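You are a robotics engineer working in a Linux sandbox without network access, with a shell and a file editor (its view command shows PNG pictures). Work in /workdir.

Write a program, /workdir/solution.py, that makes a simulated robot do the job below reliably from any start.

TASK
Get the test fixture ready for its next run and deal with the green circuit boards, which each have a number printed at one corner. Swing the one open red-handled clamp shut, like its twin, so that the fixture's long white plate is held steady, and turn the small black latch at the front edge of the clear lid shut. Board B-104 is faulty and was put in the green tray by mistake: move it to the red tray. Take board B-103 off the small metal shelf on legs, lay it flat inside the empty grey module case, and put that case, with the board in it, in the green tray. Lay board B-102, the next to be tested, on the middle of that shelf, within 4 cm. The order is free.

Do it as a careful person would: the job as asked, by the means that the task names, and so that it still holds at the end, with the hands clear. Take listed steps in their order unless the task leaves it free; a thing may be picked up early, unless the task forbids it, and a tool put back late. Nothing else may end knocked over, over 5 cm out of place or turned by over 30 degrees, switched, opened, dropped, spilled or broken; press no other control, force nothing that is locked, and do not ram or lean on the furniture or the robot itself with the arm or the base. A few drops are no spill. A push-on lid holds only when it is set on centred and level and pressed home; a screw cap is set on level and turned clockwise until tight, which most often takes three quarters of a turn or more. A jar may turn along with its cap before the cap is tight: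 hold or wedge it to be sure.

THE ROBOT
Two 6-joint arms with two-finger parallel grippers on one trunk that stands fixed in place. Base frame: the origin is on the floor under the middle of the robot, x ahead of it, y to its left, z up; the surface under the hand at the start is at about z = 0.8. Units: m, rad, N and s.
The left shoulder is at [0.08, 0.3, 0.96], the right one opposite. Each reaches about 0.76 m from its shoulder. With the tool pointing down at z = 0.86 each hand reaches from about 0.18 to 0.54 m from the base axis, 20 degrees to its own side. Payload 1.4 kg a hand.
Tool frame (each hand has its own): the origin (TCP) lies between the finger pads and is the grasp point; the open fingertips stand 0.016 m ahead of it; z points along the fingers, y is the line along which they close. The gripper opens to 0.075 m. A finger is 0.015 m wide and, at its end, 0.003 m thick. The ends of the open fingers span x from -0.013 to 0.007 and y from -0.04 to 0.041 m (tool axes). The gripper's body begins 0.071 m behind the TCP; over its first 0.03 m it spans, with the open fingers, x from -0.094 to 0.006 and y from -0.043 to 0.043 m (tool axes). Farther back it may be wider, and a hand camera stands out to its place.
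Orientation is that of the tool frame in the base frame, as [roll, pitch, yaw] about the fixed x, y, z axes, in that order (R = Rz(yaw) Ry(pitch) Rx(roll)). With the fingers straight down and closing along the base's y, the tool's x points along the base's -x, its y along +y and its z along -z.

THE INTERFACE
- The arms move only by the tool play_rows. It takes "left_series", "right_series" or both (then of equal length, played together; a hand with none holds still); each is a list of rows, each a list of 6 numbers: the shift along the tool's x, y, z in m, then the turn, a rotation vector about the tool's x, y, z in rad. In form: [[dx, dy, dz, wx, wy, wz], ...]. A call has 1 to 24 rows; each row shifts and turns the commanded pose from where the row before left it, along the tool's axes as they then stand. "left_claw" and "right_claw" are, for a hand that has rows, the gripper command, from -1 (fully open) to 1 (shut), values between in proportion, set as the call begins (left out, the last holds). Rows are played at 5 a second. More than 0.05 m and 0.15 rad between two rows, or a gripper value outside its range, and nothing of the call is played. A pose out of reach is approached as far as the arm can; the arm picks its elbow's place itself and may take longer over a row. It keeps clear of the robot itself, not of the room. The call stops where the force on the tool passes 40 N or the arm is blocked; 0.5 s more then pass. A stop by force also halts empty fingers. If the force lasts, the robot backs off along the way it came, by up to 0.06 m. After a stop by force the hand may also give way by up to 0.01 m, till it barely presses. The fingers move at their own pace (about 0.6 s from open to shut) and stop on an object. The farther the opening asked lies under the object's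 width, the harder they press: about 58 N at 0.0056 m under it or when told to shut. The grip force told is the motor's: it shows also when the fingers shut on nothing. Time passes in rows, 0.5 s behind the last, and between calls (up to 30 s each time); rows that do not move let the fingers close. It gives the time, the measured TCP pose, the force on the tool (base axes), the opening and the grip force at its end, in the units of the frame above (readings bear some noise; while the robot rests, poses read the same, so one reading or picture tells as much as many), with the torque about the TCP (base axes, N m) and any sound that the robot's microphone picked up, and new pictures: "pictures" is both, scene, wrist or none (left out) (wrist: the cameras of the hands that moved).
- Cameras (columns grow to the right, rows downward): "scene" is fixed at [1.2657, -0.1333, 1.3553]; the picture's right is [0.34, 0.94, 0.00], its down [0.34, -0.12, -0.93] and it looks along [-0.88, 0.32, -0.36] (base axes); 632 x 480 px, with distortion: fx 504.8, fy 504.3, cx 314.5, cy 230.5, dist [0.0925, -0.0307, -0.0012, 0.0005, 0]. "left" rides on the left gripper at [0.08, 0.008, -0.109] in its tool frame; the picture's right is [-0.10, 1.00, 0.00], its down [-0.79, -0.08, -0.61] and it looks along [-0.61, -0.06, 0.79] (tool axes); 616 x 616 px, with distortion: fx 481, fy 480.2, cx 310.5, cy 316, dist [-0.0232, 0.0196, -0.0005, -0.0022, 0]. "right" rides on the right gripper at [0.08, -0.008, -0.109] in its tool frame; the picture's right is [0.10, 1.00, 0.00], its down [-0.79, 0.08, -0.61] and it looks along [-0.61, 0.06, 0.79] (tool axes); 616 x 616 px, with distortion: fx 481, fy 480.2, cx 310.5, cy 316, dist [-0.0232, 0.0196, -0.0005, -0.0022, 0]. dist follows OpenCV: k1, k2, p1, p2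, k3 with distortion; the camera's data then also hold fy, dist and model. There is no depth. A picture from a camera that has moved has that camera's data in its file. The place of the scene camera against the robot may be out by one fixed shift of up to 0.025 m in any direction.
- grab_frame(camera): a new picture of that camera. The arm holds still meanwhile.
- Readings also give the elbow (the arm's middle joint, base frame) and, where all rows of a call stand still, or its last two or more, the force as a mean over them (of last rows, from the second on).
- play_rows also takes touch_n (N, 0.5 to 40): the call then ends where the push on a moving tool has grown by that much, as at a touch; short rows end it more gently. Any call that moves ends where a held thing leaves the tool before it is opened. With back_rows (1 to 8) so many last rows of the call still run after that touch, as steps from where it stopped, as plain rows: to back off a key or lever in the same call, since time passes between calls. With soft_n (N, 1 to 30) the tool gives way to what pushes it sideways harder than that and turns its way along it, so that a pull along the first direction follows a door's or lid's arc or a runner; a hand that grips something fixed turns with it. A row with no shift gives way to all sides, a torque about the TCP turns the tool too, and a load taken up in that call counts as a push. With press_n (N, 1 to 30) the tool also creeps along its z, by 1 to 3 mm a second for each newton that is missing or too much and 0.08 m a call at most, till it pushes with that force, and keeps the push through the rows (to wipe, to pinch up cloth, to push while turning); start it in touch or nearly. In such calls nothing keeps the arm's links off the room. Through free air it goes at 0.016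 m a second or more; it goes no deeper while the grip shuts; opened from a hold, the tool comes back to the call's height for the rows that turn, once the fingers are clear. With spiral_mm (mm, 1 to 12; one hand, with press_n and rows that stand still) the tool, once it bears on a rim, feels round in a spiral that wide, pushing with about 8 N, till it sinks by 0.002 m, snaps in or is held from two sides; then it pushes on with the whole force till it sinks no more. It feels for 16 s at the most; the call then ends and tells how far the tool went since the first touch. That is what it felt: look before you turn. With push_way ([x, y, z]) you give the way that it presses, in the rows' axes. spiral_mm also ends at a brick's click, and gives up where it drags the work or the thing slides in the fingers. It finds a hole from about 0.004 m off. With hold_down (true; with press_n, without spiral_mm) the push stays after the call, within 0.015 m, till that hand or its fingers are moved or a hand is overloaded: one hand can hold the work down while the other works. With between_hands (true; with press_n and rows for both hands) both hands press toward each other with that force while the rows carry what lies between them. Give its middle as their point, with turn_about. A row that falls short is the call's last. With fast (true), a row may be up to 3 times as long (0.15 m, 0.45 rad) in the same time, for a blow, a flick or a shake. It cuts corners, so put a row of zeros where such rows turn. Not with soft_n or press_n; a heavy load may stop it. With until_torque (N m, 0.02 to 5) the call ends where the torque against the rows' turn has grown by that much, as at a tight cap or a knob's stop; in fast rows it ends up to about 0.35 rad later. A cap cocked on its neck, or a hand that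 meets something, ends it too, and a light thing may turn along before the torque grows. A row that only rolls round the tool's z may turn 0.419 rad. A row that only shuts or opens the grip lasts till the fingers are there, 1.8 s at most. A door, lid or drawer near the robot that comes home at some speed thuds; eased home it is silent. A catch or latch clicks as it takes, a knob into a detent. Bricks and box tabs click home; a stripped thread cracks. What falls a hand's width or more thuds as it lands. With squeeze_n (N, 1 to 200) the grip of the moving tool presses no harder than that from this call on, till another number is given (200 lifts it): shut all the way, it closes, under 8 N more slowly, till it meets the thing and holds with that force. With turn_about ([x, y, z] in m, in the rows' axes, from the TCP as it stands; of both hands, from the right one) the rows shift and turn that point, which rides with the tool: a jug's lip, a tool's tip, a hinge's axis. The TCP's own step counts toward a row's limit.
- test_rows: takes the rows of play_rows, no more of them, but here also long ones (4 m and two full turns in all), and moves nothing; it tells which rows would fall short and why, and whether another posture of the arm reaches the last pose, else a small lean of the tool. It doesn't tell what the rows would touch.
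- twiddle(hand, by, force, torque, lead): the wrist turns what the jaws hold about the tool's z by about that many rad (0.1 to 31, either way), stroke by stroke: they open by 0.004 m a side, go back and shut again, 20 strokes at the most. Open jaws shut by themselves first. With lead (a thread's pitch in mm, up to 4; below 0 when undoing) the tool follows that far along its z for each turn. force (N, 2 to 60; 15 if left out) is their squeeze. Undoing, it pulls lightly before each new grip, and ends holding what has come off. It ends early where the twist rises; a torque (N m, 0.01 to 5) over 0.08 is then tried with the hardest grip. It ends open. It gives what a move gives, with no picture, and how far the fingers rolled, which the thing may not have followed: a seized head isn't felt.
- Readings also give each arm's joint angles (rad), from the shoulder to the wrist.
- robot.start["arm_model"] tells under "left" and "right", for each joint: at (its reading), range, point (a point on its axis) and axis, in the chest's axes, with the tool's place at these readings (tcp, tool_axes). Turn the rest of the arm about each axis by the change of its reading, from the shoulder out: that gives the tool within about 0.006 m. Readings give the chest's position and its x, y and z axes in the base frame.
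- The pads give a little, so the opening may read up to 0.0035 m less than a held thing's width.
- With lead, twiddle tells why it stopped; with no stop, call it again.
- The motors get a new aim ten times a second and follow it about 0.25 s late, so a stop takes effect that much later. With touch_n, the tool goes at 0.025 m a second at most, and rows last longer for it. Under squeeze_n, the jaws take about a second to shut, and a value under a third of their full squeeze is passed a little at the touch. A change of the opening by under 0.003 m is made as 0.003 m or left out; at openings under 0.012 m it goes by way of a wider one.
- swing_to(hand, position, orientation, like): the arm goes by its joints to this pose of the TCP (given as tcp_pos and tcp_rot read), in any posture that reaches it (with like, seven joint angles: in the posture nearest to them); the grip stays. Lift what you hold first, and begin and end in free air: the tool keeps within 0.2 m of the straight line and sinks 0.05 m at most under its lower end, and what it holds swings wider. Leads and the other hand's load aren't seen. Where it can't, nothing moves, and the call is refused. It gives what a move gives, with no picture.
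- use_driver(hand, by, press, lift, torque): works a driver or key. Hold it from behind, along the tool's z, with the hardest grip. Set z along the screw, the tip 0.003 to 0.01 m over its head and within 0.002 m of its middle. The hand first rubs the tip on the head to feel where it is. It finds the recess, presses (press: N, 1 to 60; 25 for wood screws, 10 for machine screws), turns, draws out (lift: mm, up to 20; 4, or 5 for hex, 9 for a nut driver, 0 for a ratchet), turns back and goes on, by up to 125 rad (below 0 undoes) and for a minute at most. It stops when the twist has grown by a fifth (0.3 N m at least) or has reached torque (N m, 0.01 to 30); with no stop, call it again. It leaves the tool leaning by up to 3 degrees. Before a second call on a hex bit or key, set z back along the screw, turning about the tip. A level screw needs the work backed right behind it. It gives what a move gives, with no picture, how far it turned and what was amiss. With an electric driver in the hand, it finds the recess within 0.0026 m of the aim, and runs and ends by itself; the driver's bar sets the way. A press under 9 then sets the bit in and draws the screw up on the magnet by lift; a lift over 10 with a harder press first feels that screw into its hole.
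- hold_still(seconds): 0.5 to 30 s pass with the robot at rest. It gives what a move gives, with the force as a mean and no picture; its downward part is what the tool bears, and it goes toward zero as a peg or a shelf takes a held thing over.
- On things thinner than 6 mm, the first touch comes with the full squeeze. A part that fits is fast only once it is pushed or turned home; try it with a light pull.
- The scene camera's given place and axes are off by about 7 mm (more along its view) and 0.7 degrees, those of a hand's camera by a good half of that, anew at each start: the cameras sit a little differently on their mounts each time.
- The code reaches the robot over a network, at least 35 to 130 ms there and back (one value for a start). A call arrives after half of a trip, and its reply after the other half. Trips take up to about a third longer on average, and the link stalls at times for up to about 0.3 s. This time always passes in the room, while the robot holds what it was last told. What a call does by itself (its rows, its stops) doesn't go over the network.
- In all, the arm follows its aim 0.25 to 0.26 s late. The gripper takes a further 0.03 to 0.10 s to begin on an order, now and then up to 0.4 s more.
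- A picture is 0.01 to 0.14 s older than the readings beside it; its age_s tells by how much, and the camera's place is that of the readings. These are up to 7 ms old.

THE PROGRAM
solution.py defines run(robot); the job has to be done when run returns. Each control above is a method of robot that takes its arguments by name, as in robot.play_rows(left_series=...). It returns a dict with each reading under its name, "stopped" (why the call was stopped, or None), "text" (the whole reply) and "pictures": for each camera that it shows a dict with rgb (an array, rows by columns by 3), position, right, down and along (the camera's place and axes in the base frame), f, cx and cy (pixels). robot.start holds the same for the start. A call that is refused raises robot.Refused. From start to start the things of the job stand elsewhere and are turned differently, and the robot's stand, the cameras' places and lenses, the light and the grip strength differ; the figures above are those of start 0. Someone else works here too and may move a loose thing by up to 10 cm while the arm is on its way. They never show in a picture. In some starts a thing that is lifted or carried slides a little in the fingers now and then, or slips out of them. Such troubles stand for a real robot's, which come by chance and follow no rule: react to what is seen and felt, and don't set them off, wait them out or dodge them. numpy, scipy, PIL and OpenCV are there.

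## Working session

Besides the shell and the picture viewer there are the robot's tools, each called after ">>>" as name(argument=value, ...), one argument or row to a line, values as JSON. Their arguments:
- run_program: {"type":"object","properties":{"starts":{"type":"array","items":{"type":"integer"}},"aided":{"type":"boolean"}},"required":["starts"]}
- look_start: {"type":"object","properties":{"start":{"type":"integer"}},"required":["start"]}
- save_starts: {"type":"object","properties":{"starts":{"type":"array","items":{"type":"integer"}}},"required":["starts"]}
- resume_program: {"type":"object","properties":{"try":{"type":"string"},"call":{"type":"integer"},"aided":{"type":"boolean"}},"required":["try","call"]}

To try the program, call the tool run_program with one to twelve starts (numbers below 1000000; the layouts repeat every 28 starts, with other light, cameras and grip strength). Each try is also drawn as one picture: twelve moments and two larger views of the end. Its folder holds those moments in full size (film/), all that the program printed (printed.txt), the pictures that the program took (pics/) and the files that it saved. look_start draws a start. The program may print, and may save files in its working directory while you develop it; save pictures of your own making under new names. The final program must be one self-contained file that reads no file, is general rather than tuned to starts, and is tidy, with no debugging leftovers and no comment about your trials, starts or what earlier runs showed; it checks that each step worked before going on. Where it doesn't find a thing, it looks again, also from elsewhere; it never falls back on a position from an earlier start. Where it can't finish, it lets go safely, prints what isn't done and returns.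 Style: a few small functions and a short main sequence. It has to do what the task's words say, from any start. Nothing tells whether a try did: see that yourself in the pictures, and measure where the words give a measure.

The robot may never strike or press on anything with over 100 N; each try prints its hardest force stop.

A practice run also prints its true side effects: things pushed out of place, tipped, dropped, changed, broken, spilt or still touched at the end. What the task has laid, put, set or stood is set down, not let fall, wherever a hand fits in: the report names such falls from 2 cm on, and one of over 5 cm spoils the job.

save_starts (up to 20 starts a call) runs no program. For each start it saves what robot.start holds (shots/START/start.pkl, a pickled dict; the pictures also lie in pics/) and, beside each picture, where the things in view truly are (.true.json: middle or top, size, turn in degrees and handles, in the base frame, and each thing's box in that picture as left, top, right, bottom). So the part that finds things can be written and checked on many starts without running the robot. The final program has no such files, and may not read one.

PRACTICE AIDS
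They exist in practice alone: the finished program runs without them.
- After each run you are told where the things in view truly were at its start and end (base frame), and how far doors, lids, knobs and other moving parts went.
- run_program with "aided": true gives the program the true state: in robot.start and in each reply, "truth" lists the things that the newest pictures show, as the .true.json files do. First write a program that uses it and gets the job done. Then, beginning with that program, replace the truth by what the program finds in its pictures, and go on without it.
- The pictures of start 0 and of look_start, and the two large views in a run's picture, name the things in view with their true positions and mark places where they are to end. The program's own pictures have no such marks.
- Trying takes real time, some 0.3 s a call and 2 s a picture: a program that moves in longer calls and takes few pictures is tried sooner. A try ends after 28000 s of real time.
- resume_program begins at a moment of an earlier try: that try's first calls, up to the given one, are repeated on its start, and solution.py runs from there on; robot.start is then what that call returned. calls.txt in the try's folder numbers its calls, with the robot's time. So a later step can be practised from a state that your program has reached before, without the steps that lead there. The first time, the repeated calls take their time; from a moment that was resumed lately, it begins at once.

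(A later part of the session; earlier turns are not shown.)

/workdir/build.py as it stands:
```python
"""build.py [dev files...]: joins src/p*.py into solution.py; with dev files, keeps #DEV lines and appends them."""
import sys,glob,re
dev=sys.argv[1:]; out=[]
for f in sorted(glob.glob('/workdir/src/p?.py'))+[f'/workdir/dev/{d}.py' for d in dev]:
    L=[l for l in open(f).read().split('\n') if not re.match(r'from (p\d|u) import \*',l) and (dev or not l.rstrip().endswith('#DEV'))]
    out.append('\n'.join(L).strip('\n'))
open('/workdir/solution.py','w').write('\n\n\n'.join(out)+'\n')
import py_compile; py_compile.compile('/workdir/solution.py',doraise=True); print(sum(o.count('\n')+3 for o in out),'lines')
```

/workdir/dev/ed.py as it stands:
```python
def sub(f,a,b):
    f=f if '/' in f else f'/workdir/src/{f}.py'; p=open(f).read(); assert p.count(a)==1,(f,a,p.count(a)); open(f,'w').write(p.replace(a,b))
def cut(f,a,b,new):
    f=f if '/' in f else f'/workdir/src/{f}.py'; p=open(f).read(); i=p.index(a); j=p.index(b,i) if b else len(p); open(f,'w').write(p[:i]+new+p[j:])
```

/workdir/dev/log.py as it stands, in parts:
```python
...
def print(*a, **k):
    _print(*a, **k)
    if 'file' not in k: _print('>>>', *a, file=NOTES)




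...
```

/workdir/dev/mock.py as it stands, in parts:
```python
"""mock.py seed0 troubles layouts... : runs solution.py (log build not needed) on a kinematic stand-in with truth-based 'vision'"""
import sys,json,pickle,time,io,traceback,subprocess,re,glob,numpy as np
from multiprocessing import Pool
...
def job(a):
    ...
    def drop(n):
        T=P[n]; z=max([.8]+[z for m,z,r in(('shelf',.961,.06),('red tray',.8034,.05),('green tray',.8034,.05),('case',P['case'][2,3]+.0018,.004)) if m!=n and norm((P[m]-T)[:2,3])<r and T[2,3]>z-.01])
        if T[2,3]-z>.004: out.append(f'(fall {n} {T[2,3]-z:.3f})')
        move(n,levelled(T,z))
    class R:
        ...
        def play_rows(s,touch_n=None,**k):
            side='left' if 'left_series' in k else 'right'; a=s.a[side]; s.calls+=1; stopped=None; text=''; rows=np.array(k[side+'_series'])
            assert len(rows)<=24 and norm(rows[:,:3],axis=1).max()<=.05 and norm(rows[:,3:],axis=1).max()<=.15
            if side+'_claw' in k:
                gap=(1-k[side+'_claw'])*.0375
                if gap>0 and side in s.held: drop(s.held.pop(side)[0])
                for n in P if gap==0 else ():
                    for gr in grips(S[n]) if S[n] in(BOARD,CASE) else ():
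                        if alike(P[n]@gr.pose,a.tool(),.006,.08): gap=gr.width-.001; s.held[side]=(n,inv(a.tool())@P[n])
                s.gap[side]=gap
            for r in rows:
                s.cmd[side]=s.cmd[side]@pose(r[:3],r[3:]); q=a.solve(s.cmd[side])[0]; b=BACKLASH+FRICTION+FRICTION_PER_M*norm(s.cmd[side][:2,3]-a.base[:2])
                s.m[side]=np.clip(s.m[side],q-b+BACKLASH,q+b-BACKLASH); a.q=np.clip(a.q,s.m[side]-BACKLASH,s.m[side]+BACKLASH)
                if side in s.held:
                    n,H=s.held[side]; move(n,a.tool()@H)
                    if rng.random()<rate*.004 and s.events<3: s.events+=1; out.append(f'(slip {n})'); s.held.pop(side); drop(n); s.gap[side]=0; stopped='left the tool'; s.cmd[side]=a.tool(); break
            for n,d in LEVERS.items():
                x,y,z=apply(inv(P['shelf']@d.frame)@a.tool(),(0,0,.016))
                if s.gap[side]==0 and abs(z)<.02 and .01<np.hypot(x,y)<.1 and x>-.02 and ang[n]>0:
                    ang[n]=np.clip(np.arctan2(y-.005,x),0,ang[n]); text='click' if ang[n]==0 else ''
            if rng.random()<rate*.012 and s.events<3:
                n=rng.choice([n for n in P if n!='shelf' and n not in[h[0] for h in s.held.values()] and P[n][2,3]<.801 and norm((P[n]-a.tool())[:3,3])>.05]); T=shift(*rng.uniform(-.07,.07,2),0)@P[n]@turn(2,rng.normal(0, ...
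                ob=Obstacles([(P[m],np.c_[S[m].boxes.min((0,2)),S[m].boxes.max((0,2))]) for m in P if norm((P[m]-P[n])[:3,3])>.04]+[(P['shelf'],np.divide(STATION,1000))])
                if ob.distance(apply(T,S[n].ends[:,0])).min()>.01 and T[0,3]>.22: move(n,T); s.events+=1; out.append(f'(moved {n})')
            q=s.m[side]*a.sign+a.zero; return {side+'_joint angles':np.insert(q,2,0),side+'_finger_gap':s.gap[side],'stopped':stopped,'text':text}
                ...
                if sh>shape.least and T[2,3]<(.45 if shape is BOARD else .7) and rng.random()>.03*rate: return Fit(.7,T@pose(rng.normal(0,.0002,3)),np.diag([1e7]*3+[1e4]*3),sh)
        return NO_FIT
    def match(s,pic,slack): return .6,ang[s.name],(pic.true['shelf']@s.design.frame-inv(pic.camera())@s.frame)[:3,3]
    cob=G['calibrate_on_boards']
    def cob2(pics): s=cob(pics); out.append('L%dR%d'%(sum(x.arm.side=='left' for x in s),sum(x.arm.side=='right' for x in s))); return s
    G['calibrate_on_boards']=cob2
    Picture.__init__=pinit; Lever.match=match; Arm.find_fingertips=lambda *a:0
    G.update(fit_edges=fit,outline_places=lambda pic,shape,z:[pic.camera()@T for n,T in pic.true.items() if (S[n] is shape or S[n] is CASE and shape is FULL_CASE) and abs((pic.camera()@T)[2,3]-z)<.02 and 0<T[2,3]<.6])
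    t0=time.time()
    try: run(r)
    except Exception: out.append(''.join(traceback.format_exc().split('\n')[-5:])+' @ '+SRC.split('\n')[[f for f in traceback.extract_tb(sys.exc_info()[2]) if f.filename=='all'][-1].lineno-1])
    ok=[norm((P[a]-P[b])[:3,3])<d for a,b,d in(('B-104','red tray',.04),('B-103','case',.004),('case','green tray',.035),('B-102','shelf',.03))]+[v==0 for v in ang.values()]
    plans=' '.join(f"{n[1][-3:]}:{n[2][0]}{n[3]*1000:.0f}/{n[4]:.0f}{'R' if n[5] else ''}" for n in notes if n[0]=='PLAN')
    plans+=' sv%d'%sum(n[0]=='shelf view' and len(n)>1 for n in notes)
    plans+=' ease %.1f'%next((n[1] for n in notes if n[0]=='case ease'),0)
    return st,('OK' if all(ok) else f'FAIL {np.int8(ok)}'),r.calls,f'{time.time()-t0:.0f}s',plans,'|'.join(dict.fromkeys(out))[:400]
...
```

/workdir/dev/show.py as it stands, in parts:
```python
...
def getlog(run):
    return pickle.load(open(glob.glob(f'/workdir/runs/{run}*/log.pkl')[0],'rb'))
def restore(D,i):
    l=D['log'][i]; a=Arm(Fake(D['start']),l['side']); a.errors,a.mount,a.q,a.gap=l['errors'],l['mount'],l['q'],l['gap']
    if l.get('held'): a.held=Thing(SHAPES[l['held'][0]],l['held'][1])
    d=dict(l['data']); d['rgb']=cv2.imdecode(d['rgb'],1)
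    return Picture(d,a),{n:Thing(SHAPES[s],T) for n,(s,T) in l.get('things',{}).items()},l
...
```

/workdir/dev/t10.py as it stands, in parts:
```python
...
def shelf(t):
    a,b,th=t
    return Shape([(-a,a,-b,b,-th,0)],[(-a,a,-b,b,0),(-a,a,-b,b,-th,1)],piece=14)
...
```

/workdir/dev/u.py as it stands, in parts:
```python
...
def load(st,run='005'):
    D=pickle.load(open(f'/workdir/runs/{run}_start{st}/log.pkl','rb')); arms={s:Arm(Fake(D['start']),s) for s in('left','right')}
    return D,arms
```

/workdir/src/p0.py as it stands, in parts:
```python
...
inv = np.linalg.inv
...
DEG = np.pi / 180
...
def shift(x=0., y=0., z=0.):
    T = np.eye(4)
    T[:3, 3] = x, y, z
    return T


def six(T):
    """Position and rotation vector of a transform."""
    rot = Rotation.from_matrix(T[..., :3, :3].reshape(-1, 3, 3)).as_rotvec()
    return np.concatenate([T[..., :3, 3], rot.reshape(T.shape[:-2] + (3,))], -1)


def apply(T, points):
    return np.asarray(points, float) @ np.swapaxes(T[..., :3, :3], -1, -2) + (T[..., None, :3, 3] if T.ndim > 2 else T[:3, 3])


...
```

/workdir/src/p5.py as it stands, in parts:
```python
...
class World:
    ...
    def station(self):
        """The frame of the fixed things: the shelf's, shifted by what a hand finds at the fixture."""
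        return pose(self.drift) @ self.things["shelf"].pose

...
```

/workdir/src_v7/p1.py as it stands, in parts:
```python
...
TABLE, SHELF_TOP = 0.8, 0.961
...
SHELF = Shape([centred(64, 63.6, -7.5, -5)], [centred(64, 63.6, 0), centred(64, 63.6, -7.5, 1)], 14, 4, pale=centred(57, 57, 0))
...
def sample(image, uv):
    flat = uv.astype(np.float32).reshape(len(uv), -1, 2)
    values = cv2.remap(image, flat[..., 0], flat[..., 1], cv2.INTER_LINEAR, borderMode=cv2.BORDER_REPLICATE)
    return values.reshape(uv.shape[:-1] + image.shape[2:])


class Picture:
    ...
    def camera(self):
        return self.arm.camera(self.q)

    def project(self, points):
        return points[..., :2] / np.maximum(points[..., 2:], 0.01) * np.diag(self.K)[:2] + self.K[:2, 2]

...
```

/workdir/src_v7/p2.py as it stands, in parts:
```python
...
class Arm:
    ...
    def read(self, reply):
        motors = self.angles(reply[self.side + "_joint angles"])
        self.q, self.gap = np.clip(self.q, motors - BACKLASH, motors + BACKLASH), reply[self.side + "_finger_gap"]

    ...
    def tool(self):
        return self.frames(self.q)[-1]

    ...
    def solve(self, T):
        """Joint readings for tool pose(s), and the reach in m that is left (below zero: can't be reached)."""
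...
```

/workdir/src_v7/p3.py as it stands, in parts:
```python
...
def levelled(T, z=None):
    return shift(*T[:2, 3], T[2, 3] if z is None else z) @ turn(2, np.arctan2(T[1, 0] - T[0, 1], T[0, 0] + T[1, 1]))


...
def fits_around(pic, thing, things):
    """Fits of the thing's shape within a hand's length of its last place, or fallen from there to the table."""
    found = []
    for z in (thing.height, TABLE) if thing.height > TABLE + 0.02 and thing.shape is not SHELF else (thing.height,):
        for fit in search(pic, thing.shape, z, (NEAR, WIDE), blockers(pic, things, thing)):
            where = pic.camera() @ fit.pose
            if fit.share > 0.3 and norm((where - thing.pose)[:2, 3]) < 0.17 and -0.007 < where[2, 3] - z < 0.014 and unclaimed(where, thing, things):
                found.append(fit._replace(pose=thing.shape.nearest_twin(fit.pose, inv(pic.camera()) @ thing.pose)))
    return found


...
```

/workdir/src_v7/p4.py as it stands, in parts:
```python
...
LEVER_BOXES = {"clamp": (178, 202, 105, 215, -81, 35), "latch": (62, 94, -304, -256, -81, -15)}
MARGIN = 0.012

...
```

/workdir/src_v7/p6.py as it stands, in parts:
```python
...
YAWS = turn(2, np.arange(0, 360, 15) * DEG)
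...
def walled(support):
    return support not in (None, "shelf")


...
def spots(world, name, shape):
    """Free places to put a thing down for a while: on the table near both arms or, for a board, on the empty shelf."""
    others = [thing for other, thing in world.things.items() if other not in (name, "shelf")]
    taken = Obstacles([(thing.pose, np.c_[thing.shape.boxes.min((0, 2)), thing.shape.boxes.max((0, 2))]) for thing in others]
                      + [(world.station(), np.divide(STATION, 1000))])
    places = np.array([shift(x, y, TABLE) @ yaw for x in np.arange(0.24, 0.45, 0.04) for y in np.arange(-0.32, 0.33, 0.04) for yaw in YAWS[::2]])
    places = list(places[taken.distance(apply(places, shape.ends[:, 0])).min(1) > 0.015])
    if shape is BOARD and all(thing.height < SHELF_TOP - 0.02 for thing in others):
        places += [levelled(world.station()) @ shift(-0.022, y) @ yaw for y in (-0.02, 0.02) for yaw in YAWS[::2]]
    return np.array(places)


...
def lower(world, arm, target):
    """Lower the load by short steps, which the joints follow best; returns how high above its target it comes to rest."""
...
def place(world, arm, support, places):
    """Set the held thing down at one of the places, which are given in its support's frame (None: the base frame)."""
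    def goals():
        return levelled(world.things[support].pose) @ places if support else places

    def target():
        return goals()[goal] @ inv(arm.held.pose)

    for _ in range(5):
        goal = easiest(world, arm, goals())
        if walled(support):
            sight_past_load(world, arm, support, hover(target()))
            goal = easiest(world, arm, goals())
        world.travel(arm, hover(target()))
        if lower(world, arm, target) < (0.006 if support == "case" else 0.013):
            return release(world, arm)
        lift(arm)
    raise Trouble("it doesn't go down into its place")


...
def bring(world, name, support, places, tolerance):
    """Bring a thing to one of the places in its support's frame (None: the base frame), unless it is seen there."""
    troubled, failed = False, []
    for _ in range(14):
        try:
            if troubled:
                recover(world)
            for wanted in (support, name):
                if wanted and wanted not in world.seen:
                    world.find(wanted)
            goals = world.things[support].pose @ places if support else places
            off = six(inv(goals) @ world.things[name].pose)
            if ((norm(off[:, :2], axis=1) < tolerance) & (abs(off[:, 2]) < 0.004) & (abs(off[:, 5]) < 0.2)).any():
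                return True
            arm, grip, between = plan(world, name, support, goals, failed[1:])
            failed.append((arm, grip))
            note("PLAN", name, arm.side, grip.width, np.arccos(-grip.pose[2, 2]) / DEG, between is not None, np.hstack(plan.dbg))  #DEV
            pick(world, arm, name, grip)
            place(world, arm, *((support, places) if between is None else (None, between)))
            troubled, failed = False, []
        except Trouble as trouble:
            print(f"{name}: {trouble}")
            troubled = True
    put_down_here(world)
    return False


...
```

```bash
cd /workdir; sed -n 1,40p dev/show.py; ./py dev/show.py 037_start214 88 90 92 93 raw; n=$(grep -n "^\[298\] lower" runs/037_start207/notes.txt | cut -d: -f1); sed -n "$n,+110p" runs/037_start207/notes.txt | grep -E "lower (0.012|0.006|-0.001)|>>>|PLAN|B-102" | cut -c1-120;  sed -n "$n,+110p" runs/037_start207/notes.txt | grep -o "tilt[0-9]*$" | tr '\n' ' '
```

```text
"""show.py run idx... : pictures of a run with the model drawn in"""
from u import *
from p5 import *
SHAPES=[BOARD,CASE,FULL_CASE,SHELF,GREEN_TRAY,RED_TRAY]
def getlog(run):
    return pickle.load(open(glob.glob(f'/workdir/runs/{run}*/log.pkl')[0],'rb'))
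def restore(D,i):
    l=D['log'][i]; a=Arm(Fake(D['start']),l['side']); a.errors,a.mount,a.q,a.gap=l['errors'],l['mount'],l['q'],l['gap']
    if l.get('held'): a.held=Thing(SHAPES[l['held'][0]],l['held'][1])
    d=dict(l['data']); d['rgb']=cv2.imdecode(d['rgb'],1)
    return Picture(d,a),{n:Thing(SHAPES[s],T) for n,(s,T) in l.get('things',{}).items()},l
def wire(im,pic,shape,T,col):
    if T[2,3]<.03: return
    for a,b in pic.project(apply(T,shape.ends.reshape(-1,3))).reshape(-1,2,2):
        if abs(a).max()<2000 and abs(b).max()<2000: cv2.line(im,tuple((a*16).astype(int)),tuple(((a+(b-a)*.4)*16).astype(int)),col,1,cv2.LINE_AA,4)
if __name__=='__main__':
    D=getlog(sys.argv[1]); ims=[]; raw='raw' in sys.argv; idx=[int(i) for i in sys.argv[2:] if i!='raw']
    for i in idx:
        pic,things,l=restore(D,i); im=pic.rgb[...,::-1].astype(np.uint8).copy()
        if not raw:
            for n,t in things.items(): wire(im,pic,t.shape,inv(pic.camera())@t.pose,(0,255,0) if n in l['fits'] else (0,128,255))
            if pic.arm.held: wire(im,pic,pic.arm.held.shape,inv(pic.arm.lens())@pic.arm.held.pose,(255,0,255))
        ims.append(im[:440])
    mont(ims,min(3,len(ims)),labels=idx)
[298] lower 0.012 [ 4.4 -2.4 21.8] [ 0.1 -2.1  0.2]
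[307] lower 0.012 [ 1.  -1.2 16.8] [ 0.  -1.   0.3]
[316] lower 0.012 [ 2.8 -0.2 16.6] [-0.2 -0.9 -0. ]
[325] lower 0.012 [ 2.1 -0.5 17. ] [-0.1 -0.9  0.1]
[334] lower 0.012 [ 2.1 -0.6 17.7] [-0.1 -1.1 -0.1]
>>> B-102: it doesn't go down into its place
[345] lower 0.012 [ 2.9 -3.  15.9] [-0.2 -1.   0.4]
[346] lower 0.006 [ 4.8 -4.8 13.8] [-0.4 -2.   0.6]
[355] lower 0.012 [ 2.2 -2.6 15.9] [-0.  -0.9  0.5]
[356] lower 0.006 [ 4.4 -4.7 13.6] [-0.2 -1.9  0.7]
[365] lower 0.012 [ 2.  -2.2 16.2] [-0.2 -0.9  0.2]
[374] lower 0.012 [ 1.2 -1.5 14.8] [-0.  -0.9  0.8]
[375] lower 0.006 [ 4.6 -4.7 12. ] [-0.2 -1.7  0.7]
[378] look#112 l B-102 | case 0.69/0.48[ 9.8  1.2 -0.2]-0.1
[382] look#114 l B-102 | green tray 0.70/0.33[9.  3.3 0. ]0.0 | case 0.72/0.39[ 8.6  3.6 -0.6]-0.0
[384] look#115 l B-102 | case 0.66/0.38[ 9.6  2.6 -0.5]-0.2 | B-102 0.58/0.57[7.9 4.4 1.9]0.3
[384] PLAN B-102 left 0.0458 50 False [1.6 1.8 1.8]
[386] look#116 l B-102 | case 0.70/0.49[9.8 1.4 0.2]-0.2 | B-102 0.67/0.42[9.2 3.9 0.5]0.4
[404] lower 0.012 [1.  0.7 9.9] [-0.1  0.   0.1]
[405] lower 0.006 [-0.   1.2  2.9] [-0.1  0.4 -0. ]
[406] lower -0.001 [0.2 1.1 1.1] [-0.1 -0.2 -0. ]
[409] look#121 l B-102 | shelf 0.66/0.39[7.8 3.8 0.3]0.1 | B-102 0.60/0.42[7.7 4.4 0.7]0.5
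>>> All done.
tilt17 tilt16 tilt14 tilt9 tilt8 tilt6 tilt7 tilt7 tilt6 tilt7 tilt7 tilt6 tilt6 tilt6 tilt6 tilt6 tilt6 tilt7 tilt5 tilt6 tilt7 tilt5 tilt5 tilt5 tilt4 tilt1 tilt1 
```

View /workdir/v/a.png

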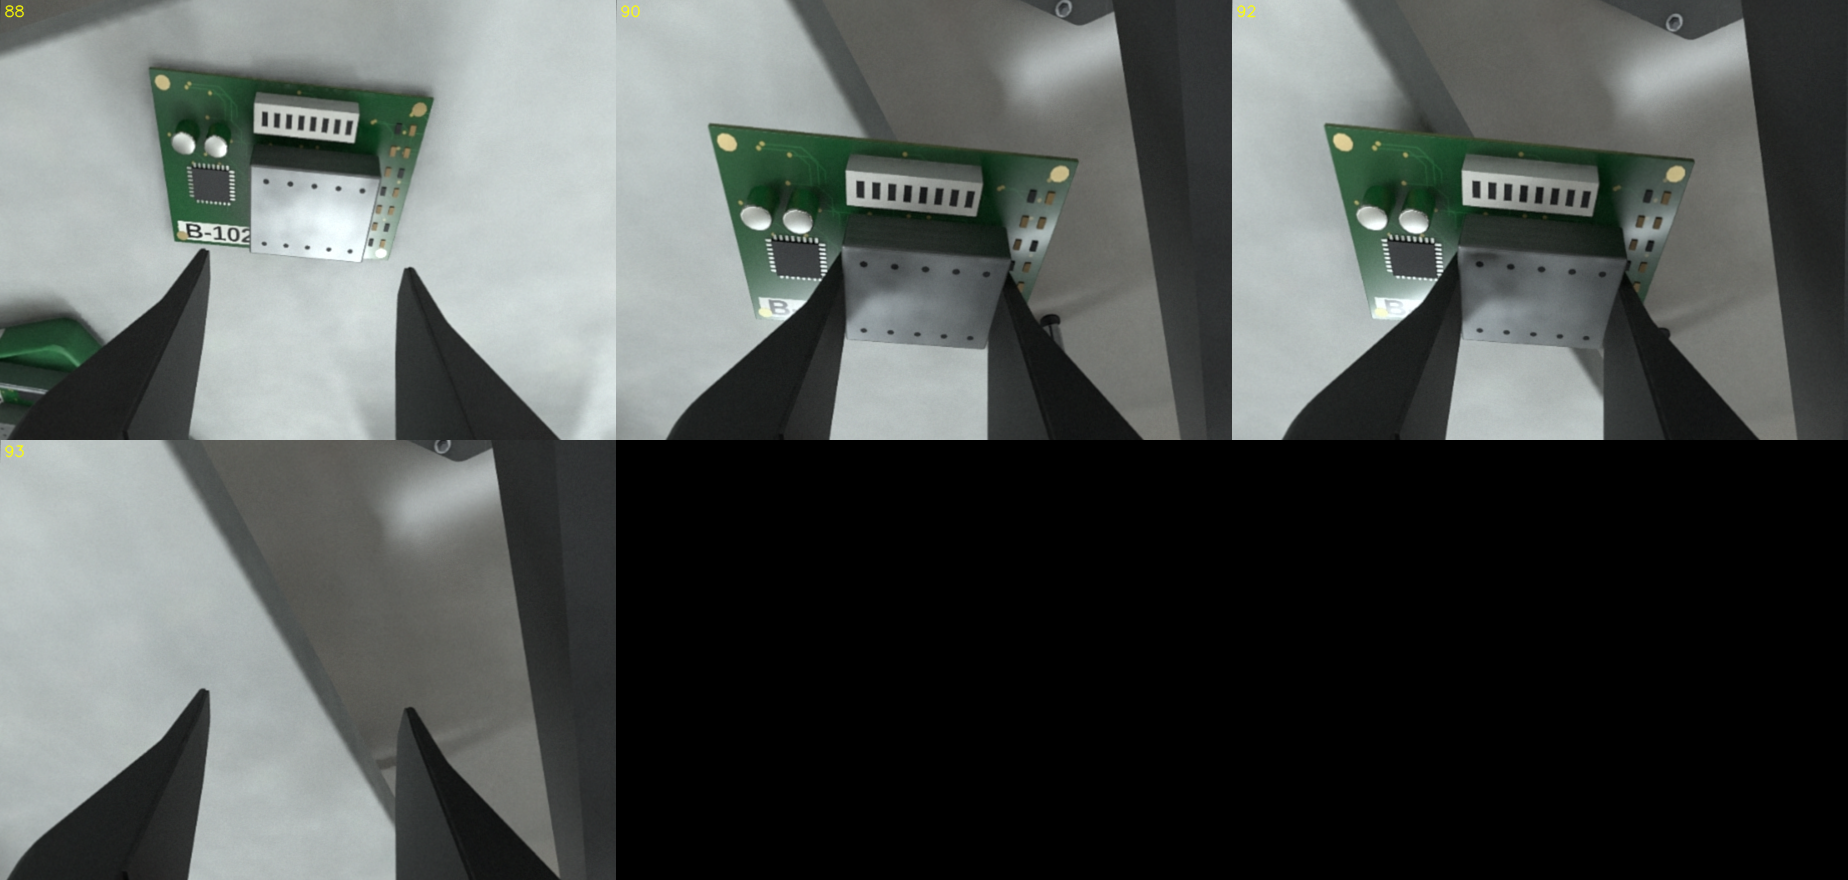

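```bash
cd /workdir; cat > dev/t83.py <<'EOF'
from show import *
outs=[]
for run in sys.argv[1:]:
    D=getlog(run); shelf=[l for l in D['log'] if 'things' in l][0]['things']['shelf'][1]
    x,y=np.mgrid[-.5:.1:.002,-.7:.5:.002]; P=apply(levelled(shelf,TABLE),np.stack([x,y,0*x],-1)); stack=[]
    last={l['side']:l for l in D['log'] if 'errors' in l}
    for i,l in list(enumerate(D['log']))[:90]:
        l['errors'],l['mount']=last[l['side']]['errors'],last[l['side']]['mount']
        if l.get('held'): continue
        pic=restore(D,i)[0]; C=apply(inv(pic.camera()),P); uv=pic.project(C)
        im=sample(pic.rgb,uv)/pic.white*200; im[(sample(pic.free,uv)<.9)|(C[...,2]<.05)|(uv.min(-1)<5)|(uv.max(-1)>610)|(uv[...,1]>300)]=np.nan; stack.append(im.astype(np.float16))
    im=np.nan_to_num(np.nanmedian(np.array(stack,np.float32),0)).clip(0,255).astype(np.uint8)[...,::-1].copy()
    for gx in(-.45,-.4,-.35): r=int((gx+.5)/.002); im[r,::6]=(0,0,255); cv2.putText(im,str(gx),(0,r),0,.4,(0,255,255))
    cv2.putText(im,f'{run} {shelf[:2,3].round(3)}',(60,290),0,.5,(0,255,255)); outs.append(im)
cv2.imwrite('/workdir/v/a.png',np.vstack([np.hstack(outs[i:i+2]) for i in range(0,len(outs),2)]))
EOF
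./py dev/t83.py 037_start214 037_start212 037_start207 035_start199
```

```text
(no output)
```

View /workdir/v/a.png

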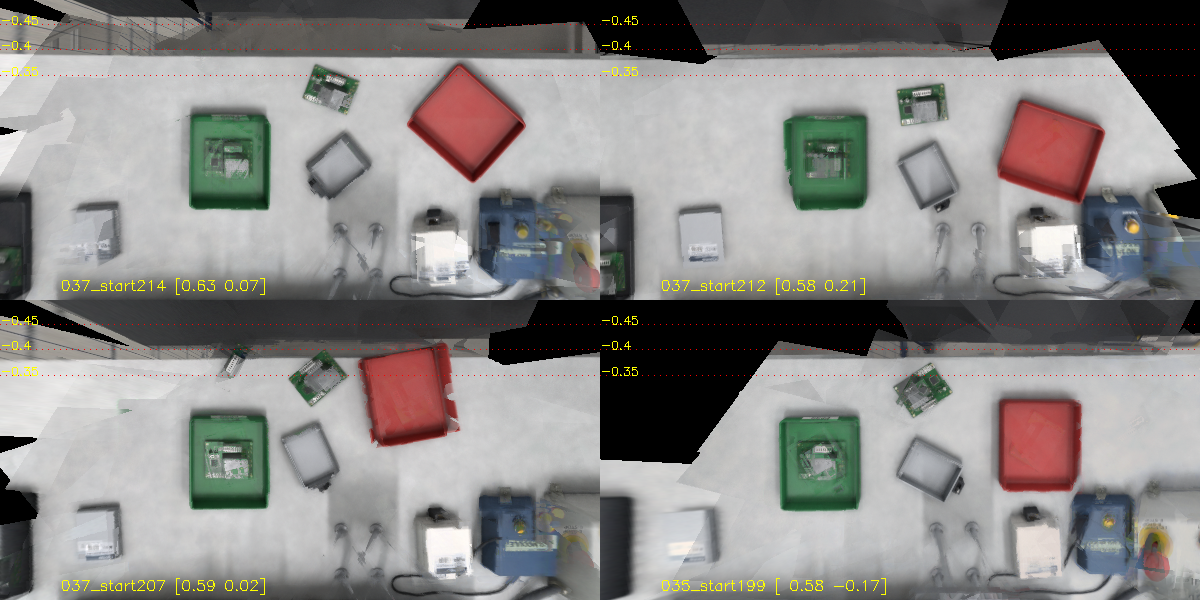

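```bash
cd /workdir; cat > /tmp/e.py <<'EOF'
from ed import *
sub('p6','''    places = np.array([shift(x, y, TABLE) @ yaw for x in np.arange(0.24, 0.45, 0.04) for y in np.arange(-0.32, 0.33, 0.04) for yaw in YAWS[::2]])
''','''    depths = world.station()[0, 3] + TABLE_EDGE + np.arange(0.05, 0.26, 0.04)
    places = np.array([shift(x, y, TABLE) @ yaw for x in depths for y in np.arange(-0.32, 0.33, 0.04) for yaw in YAWS[::2]])
''')
sub('p4','MARGIN = 0.012','TABLE_EDGE, MARGIN = -0.385, 0.012')
sub('p6','''    for _ in range(5):
        goal = easiest''','''    for attempt in range(5):
        goal = easiest''')
sub('p6','''        if lower(world, arm, target) < (0.006 if support == "case" else 0.013):''','''        if lower(world, arm, target) < (0.006 if support == "case" else 0.013 + 0.003 * attempt * arm.held.grip.edge_on):''')
EOF
PYTHONPATH=dev python3 /tmp/e.py; ./py dev/show.py 037_start214 86 94 121; cat > dev/t84.py <<'EOF'
from show import *
np.set_printoptions(precision=3,suppress=True,linewidth=200)
D=getlog('037_start214')
for i in (86,94,121):
    pic,th,l=restore(D,i); print(i,l['q'],pic.arm.solve(pic.arm.tool())[1],l['fits']['shelf'][1][:3,3])
EOF
./py dev/t84.py; grep -h "MOVED shelf" runs/03*/notes.txt | wc -l;  grep -H "MOVED shelf" runs/03*/notes.txt | cut -c1-100
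```

```text
86 [-0.378  0.389  1.096  0.913  0.012 -0.084] 0.04448011100055099 [ 0.003 -0.081  0.311]
94 [-0.37   0.429  1.058  0.911  0.017 -0.087] 0.04054891434775082 [-0.001 -0.077  0.301]
121 [-0.377  0.456  1.021  0.908  0.023 -0.082] 0.0369311790391858 [ 0.001 -0.084  0.283]
4
runs/037_start214/notes.txt:[319] MOVED shelf [10.  -0.4 -0.7]
runs/037_start214/notes.txt:[406] MOVED shelf [-9.   0.6 -0.3]
runs/037_start214/notes.txt:[462] MOVED shelf [ 7.2 -0.5 -0.2]
runs/037_start215/notes.txt:[307] MOVED shelf [10.1  0.1 -0.1]
```

View /workdir/v/a.png

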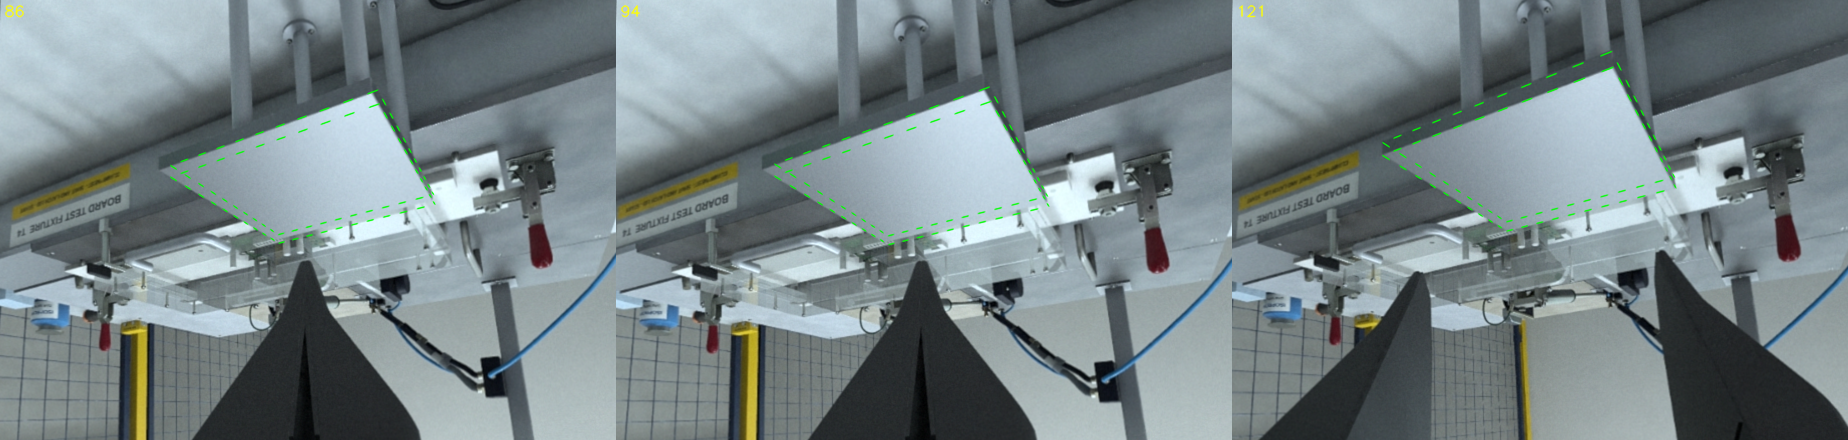

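```bash
cd /workdir; cat > /tmp/e.py <<'EOF'
from ed import *
sub('p6','''            for wanted in (support, name):
                if wanted and wanted not in world.seen:
''','''            for wanted in (support, name) if walled(support) else (name,):
                if wanted not in world.seen:
''')
sub('p3',' if thing.height > TABLE + 0.02 and thing.shape is not SHELF else',' if thing.height > TABLE + 0.02 else')
EOF
PYTHONPATH=dev python3 /tmp/e.py; cat > dev/t85.py <<'EOF'
from show import *
np.set_printoptions(precision=1,suppress=True,linewidth=200)
for f in sorted(glob.glob('/workdir/runs/0[2-9]*/log.pkl')):
    D=pickle.load(open(f,'rb')); L=[l for l in D['log'] if 'things' in l and 'green tray' in l['things']]
    if len(L)<20 or len(D['log'])<50: continue
    d=np.array([(l['things']['shelf'][1]-l['things']['green tray'][1])[:2,3]-(.19,.245) for l in L])*1000
    print(f.split('/')[-2],d[0],d[len(d)//3],d[2*len(d)//3],d[-1],end=' | ' )
    print('yaw',round(six(L[0]['things']['shelf'][1])[5]/DEG,1),round(six(L[-1]['things']['shelf'][1])[5]/DEG,1))
EOF
./py dev/t85.py
```

```text
021_start118 [-5.6 -5. ] [-1.5  3.5] [ 0.8 -0.5] [-1.9 -0.2] | yaw -0.6 0.0
021_start121 [-3.7  4. ] [-0.7 -1.2] [-0.4 -1.2] [-0.2 -0.6] | yaw -0.7 -0.4
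021_start127 [-3.  2.] [-0.8  0.5] [-1.  -0.4] [-1.9  0.5] | yaw -0.7 0.2
021_start128 [-7.2 -3.2] [ 1.7 -1.1] [ 1.6 -1.8] [ 1.1 -0.9] | yaw -0.8 -0.3
021_start132 [-7.8  1.6] [-7.8  1.6] [-1.4 -0.2] [-2.  0.] | yaw 1.2 0.2
021_start133 [-4.8 -9.1] [1.5 0.3] [0.4 0.1] [0.3 0.2] | yaw -0.3 -0.2
022_start115 [-4.6 11.7] [-0.1 15.1] [ 1.4 16.2] [-0.3 -0.7] | yaw -0.1 -0.3
022_start132 [-0.2  0.5] [-0.2  0.5] [-8.4 12.2] [ 0.7 -0.2] | yaw 0.3 -0.4
022_start134 [-0.9  2.6] [ 1.5 -1.7] [ 1.5 -1.1] [ 1.4 -2.3] | yaw -0.8 -0.6
022_start135 [-7.3  8.9] [-2.3  2.8] [-1.6  0.8] [-1.8  0.5] | yaw 0.3 -0.0
022_start136 [1.9 3.9] [-3.6  5.3] [-1.   2.2] [-0.2  0.9] | yaw 0.0 -0.1
022_start139 [-13.4 -16.6] [ -3.3 -19.7] [ -2.9 -18.8] [-2.2  2.4] | yaw 0.8 0.1
026_start140 [-6.4  3.6] [-0.3  0.2] [ 0.2 -0.1] [-1.8 -0.3] | yaw 0.7 0.3
026_start143 [-5.5 14.4] [-0.9 15.7] [-0.6  1.2] [-1.3  1. ] | yaw -0.0 -0.0
026_start148 [-3.  -3.6] [1.3 1.4] [-0.6  1.9] [0.2 2. ] | yaw 0.1 0.1
026_start163 [-5.4  0.8] [-0.5 -0.9] [-0.8  0.4] [-0.1  0.4] | yaw 0.1 -0.2
035_start171 [-10.2  13.1] [-2.4 10.3] [-2.3  2.7] [-2.6  1.1] | yaw -0.8 0.1
035_start176 [-7.2 -0.6] [-3.6  2.3] [-1.7  1.7] [-2.8  0. ] | yaw -0.0 0.0
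035_start178 [-6.3  5. ] [-1.8  3.3] [-4.7  2.2] [-4.4  1.7] | yaw -0.1 0.3
035_start181 [-10.4  16.9] [-10.4  16.9] [-4.2 13. ] [-5.7  2.3] | yaw 0.8 0.2
035_start199 [-8.6 13. ] [-0.1 14.8] [ 0.1 15.6] [-2.4  1.8] | yaw -0.5 0.1
037_start207 [-4.2  4.1] [-2.9  1.8] [-3.7  0.7] [-3.3  1.1] | yaw 0.3 0.2
037_start212 [-4.3 -8.3] [1.7 0.3] [ 3.4 -1.3] [ 1.1 -0.1] | yaw -0.6 -0.2
037_start214 [-8.6 -0.6] [-2.3  4.1] [6.9 1. ] [6.3 1. ] | yaw 0.7 0.3
037_start215 [-8. -0.] [0.2 1. ] [-0.9  0.9] [-1.2 -0.7] | yaw 0.1 -0.2
```

```bash
cd /workdir; ps aux --sort=-%cpu | head -5 | cut -c1-200; cat > dev/t86.py <<'EOF'
import cProfile,pstats,sys
sys.path.insert(0,'/workdir/dev')
import mock
p=cProfile.Profile(); p.enable(); print(mock.job((18,1,0))); p.disable()
pstats.Stats(p).sort_stats('cumtime').print_stats(28)
EOF
./py dev/t86.py | cut -c1-170 | grep -v "^$" | head -40
```

```text
USER       PID %CPU %MEM    VSZ   RSS TTY      STAT START   TIME COMMAND
root         1  0.4  0.3  67352 14288 ?        S<Ll Dec26   2:17 /process_api --firecracker-init --addr 0.0.0.0:2024 --max-ws-buffer-size 32768 --block-local-connections --log-vsock-port 5002 --contro
root     11104  0.2  0.0      0     0 ?        I    07:27   0:04 [kdamond.0]
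root     10957  0.2  0.0      0     0 ?        I    07:26   0:03 [kworker/0:2-virtio_vsock]
(18, 'OK', 406, '69s', '104:l58/40 103:l46/50R 103:l46/30 ase:r3/20 102:r46/10R 102:l46/50 sv4 ease 0.9', 'L4R7|L6R7|All done.')
         13437554 function calls (13423299 primitive calls) in 69.642 seconds
   Ordered by: cumulative time
   List reduced from 2332 to 28 due to restriction <28>
   ncalls  tottime  percall  cumtime  percall filename:lineno(function)
        1    0.001    0.001   69.643   69.643 /workdir/dev/mock.py:7(job)
        1    0.000    0.000   69.183   69.183 all:1320(run)
        2    0.001    0.000   55.768   27.884 all:1278(shut)
       24    0.306    0.013   53.666    2.236 all:1212(plan_push)
     3849    0.538    0.000   50.975    0.013 all:648(room)
     2901   36.428    0.013   44.370    0.015 all:637(distance)
        8    0.001    0.000   35.424    4.428 all:1259(stroke)
        7    0.001    0.000   11.758    1.680 all:1067(bring)
   407100    8.015    0.000    8.015    0.000 {method 'reduce' of 'numpy.ufunc' objects}
        2    0.000    0.000    7.277    3.638 all:1313(sort_boards)
      592    1.359    0.002    6.602    0.011 all:1186(pushing)
       50    0.004    0.000    5.690    0.114 all:809(look)
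        6    0.000    0.000    4.851    0.808 all:1033(place)
     2421    0.500    0.000    4.699    0.002 all:622(arm_spheres)
    25875    4.417    0.000    4.471    0.000 all:56(apply)
        2    0.000    0.000    3.772    1.886 all:1116(fill_case)
   155752    0.089    0.000    3.702    0.000 {method 'max' of 'numpy.ndarray' objects}
     9613    1.895    0.000    3.578    0.000 all:360(solve)
    18504    0.817    0.000    3.545    0.000 all:340(frames)
       15    0.009    0.001    3.523    0.235 all:904(efforts)
       56    0.321    0.006    3.493    0.062 all:481(calibrate)
     1091    0.032    0.000    3.493    0.003 all:894(effort)
        6    0.001    0.000    3.375    0.562 all:923(plan)
   143451    0.103    0.000    3.291    0.000 {method 'sum' of 'numpy.ndarray' objects}
       71    0.002    0.000    2.957    0.042 all:749(travel)
       82    0.045    0.001    2.578    0.031 all:672(route)
```

```bash
cd /workdir; python3 - <<'EOF'
s=open('dev/mock.py').read()
s=s.replace("    t0=time.time()\n","    t0=time.time()\n    if os.environ.get('NOLEV'): G['shut']=lambda w,n: ang.update({n:0}) or True\n")
s=s.replace("import sys,json","import os,sys,json")
s=s.replace("        if T[2,3]-z>.004: out.append(f'(fall {n} {T[2,3]-z:.3f})')","        if T[2,3]-z>.004: out.append(f'(fall {n} {T[2,3]-z:.3f} at {(T-P[\"shelf\"])[:2,3]*1000})')\n        if T[0,3]<P['shelf'][0,3]-.345: out.append('(EDGE)')")
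s=s.replace("and T[0,3]>.22: move","and T[0,3]>P['shelf'][0,3]-.36: move")
open('dev/mock.py','w').write(s)
EOF
time NOLEV=1 ./py dev/mock.py 1 0 2>&1 | cut -c1-200
```

```text
0 OK 197 8s 104:l46/10 103:l58/40R 103:l46/10 ase:l3/10 102:l58/40 sv0 ease 0.7 L2R0|L5R3|All done.
1 OK 186 7s 104:l58/40 103:l58/50R 103:l46/20 ase:r26/20 102:l46/50 sv0 ease 0.8 L4R8|L6R8|All done.
2 OK 194 7s 104:r46/20 103:l58/70R 103:r46/40 ase:r26/20 102:r46/40 sv0 ease 0.8 L0R6|L3R6|All done.
3 OK 221 9s 104:r46/10 103:r58/40R 103:r46/20 ase:r3/10 102:r46/0R 102:r46/40 sv0 ease 0.7 L0R4|L3R6|All done.
4 OK 188 8s 104:l46/10 103:l46/40 ase:l3/10 102:l46/0R 102:l46/40 sv0 ease 0.7 L2R0|L6R3|All done.
5 OK 192 7s 104:l46/30 103:l46/50R 103:l46/10 ase:r3/20 102:l46/40 sv0 ease 0.8 L4R5|L6R6|All done.
6 OK 190 7s 104:l46/30 103:l58/50R 103:l46/40 ase:r3/20 102:l58/40 sv0 ease 0.8 L4R8|L8R8|All done.
7 OK 213 9s 104:r46/30 103:l58/50R 103:r46/20 ase:r3/10 102:r46/10R 102:l46/50 sv0 ease 0.8 L3R8|L6R8|All done.
8 OK 214 8s 104:l58/40 103:l46/70R 103:l46/50R 103:l46/40 ase:r26/20 102:l46/50 sv0 ease 1.1 L4R8|L6R8|All done.
9 OK 194 8s 104:l46/20 103:l46/50R 103:l46/10 ase:l3/10 102:l58/40 sv0 ease 0.8 L2R4|L6R6|All done.
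10 OK 215 9s 104:l58/40 103:l46/60R 103:l46/50R 103:l46/30 ase:r26/20 102:l46/50 sv0 ease 0.8 L4R7|L6R7|All done.
11 OK 210 9s 104:r46/20 103:l46/50R 103:l46/30 ase:r3/0 102:r46/10R 102:l46/50 sv0 ease 0.8 L1R8|L4R8|All done.
12 OK 168 6s 104:r46/40 103:l46/40 ase:r26/20 102:l58/50 sv0 ease 0.7 L1R8|L4R8|All done.
13 OK 189 7s 104:r46/20 103:r46/60R 103:r46/40 ase:r26/20 102:r46/40 sv0 ease 1.2 L1R6|L4R6|All done.
14 OK 203 9s 104:l46/30 103:l46/50R 103:l46/40 ase:l26/20 102:l46/0R 102:l46/40 sv0 ease 1.0 L3R5|L6R6|All done.
15 OK 167 5s 104:l46/10 103:l46/40 ase:l3/10 102:l58/30 sv0 ease 0.7 L2R0|L6R3|All done.
16 OK 194 7s 104:l46/10 103:l46/60R 103:l46/40 ase:l3/10 102:l58/40 sv0 ease 0.8 L3R0|L6R3|All done.
17 OK 188 7s 104:r46/20 103:l46/50R 103:l46/40 ase:r3/10 102:r46/50 sv0 ease 0.8 L1R8|L4R8|All done.
18 OK 212 9s 104:l58/40 103:l46/50R 103:l46/30 ase:r3/20 102:r46/10R 102:l46/50 sv0 ease 0.9 L4R7|L6R7|All done.
19 OK 217 9s 104:r46/40 103:l58/50R 103:r46/20 ase:r3/20 102:l46/10R 102:l46/50 sv0 ease 1.0 L4R6|L6R6|All done.
20 OK 166 6s 104:r46/20 103:r46/40 ase:r3/0 102:r58/40 sv0 ease 0.7 L0R7|L3R7|All done.
21 OK 219 10s 104:l46/10 103:l58/40R 103:l46/0 ase:l3/10 102:l46/0R 102:l46/40 sv0 ease 0.7 L2R0|L6R3|All done.
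22 OK 197 8s 104:l46/10 103:l58/40R 103:l46/20 ase:l3/10 102:l46/40 sv0 ease 0.8 L3R0|L7R3|All done.
23 OK 193 8s 104:r46/10 103:r58/50R 103:r46/30 ase:r3/10 102:r58/40 sv0 ease 0.7 L0R6|L3R6|All done.
24 OK 218 9s 104:r46/20 103:l58/50R 103:l46/30 ase:r26/10 102:r46/10R 102:l46/50 sv0 ease 0.8 L2R8|L7R8|All done.
25 OK 195 7s 104:r46/30 103:l46/60R 103:l46/40 ase:r26/10 102:l46/50 sv0 ease 0.7 L1R8|L4R8|All done.
26 OK 195 7s 104:r46/40 103:l46/50R 103:r46/20 ase:r3/20 102:l46/50 sv0 ease 0.9 L3R8|L8R8|All done.
27 OK 171 6s 104:l46/10 103:l46/40 ase:l3/10 102:l58/40 sv0 ease 0.7 L3R0|L6R3|All done.
real	1m51.678s
user	3m37.437s
sys	0m2.953s
```

```bash
cd /workdir; python3 build.py log
```

```text
1447 lines
```

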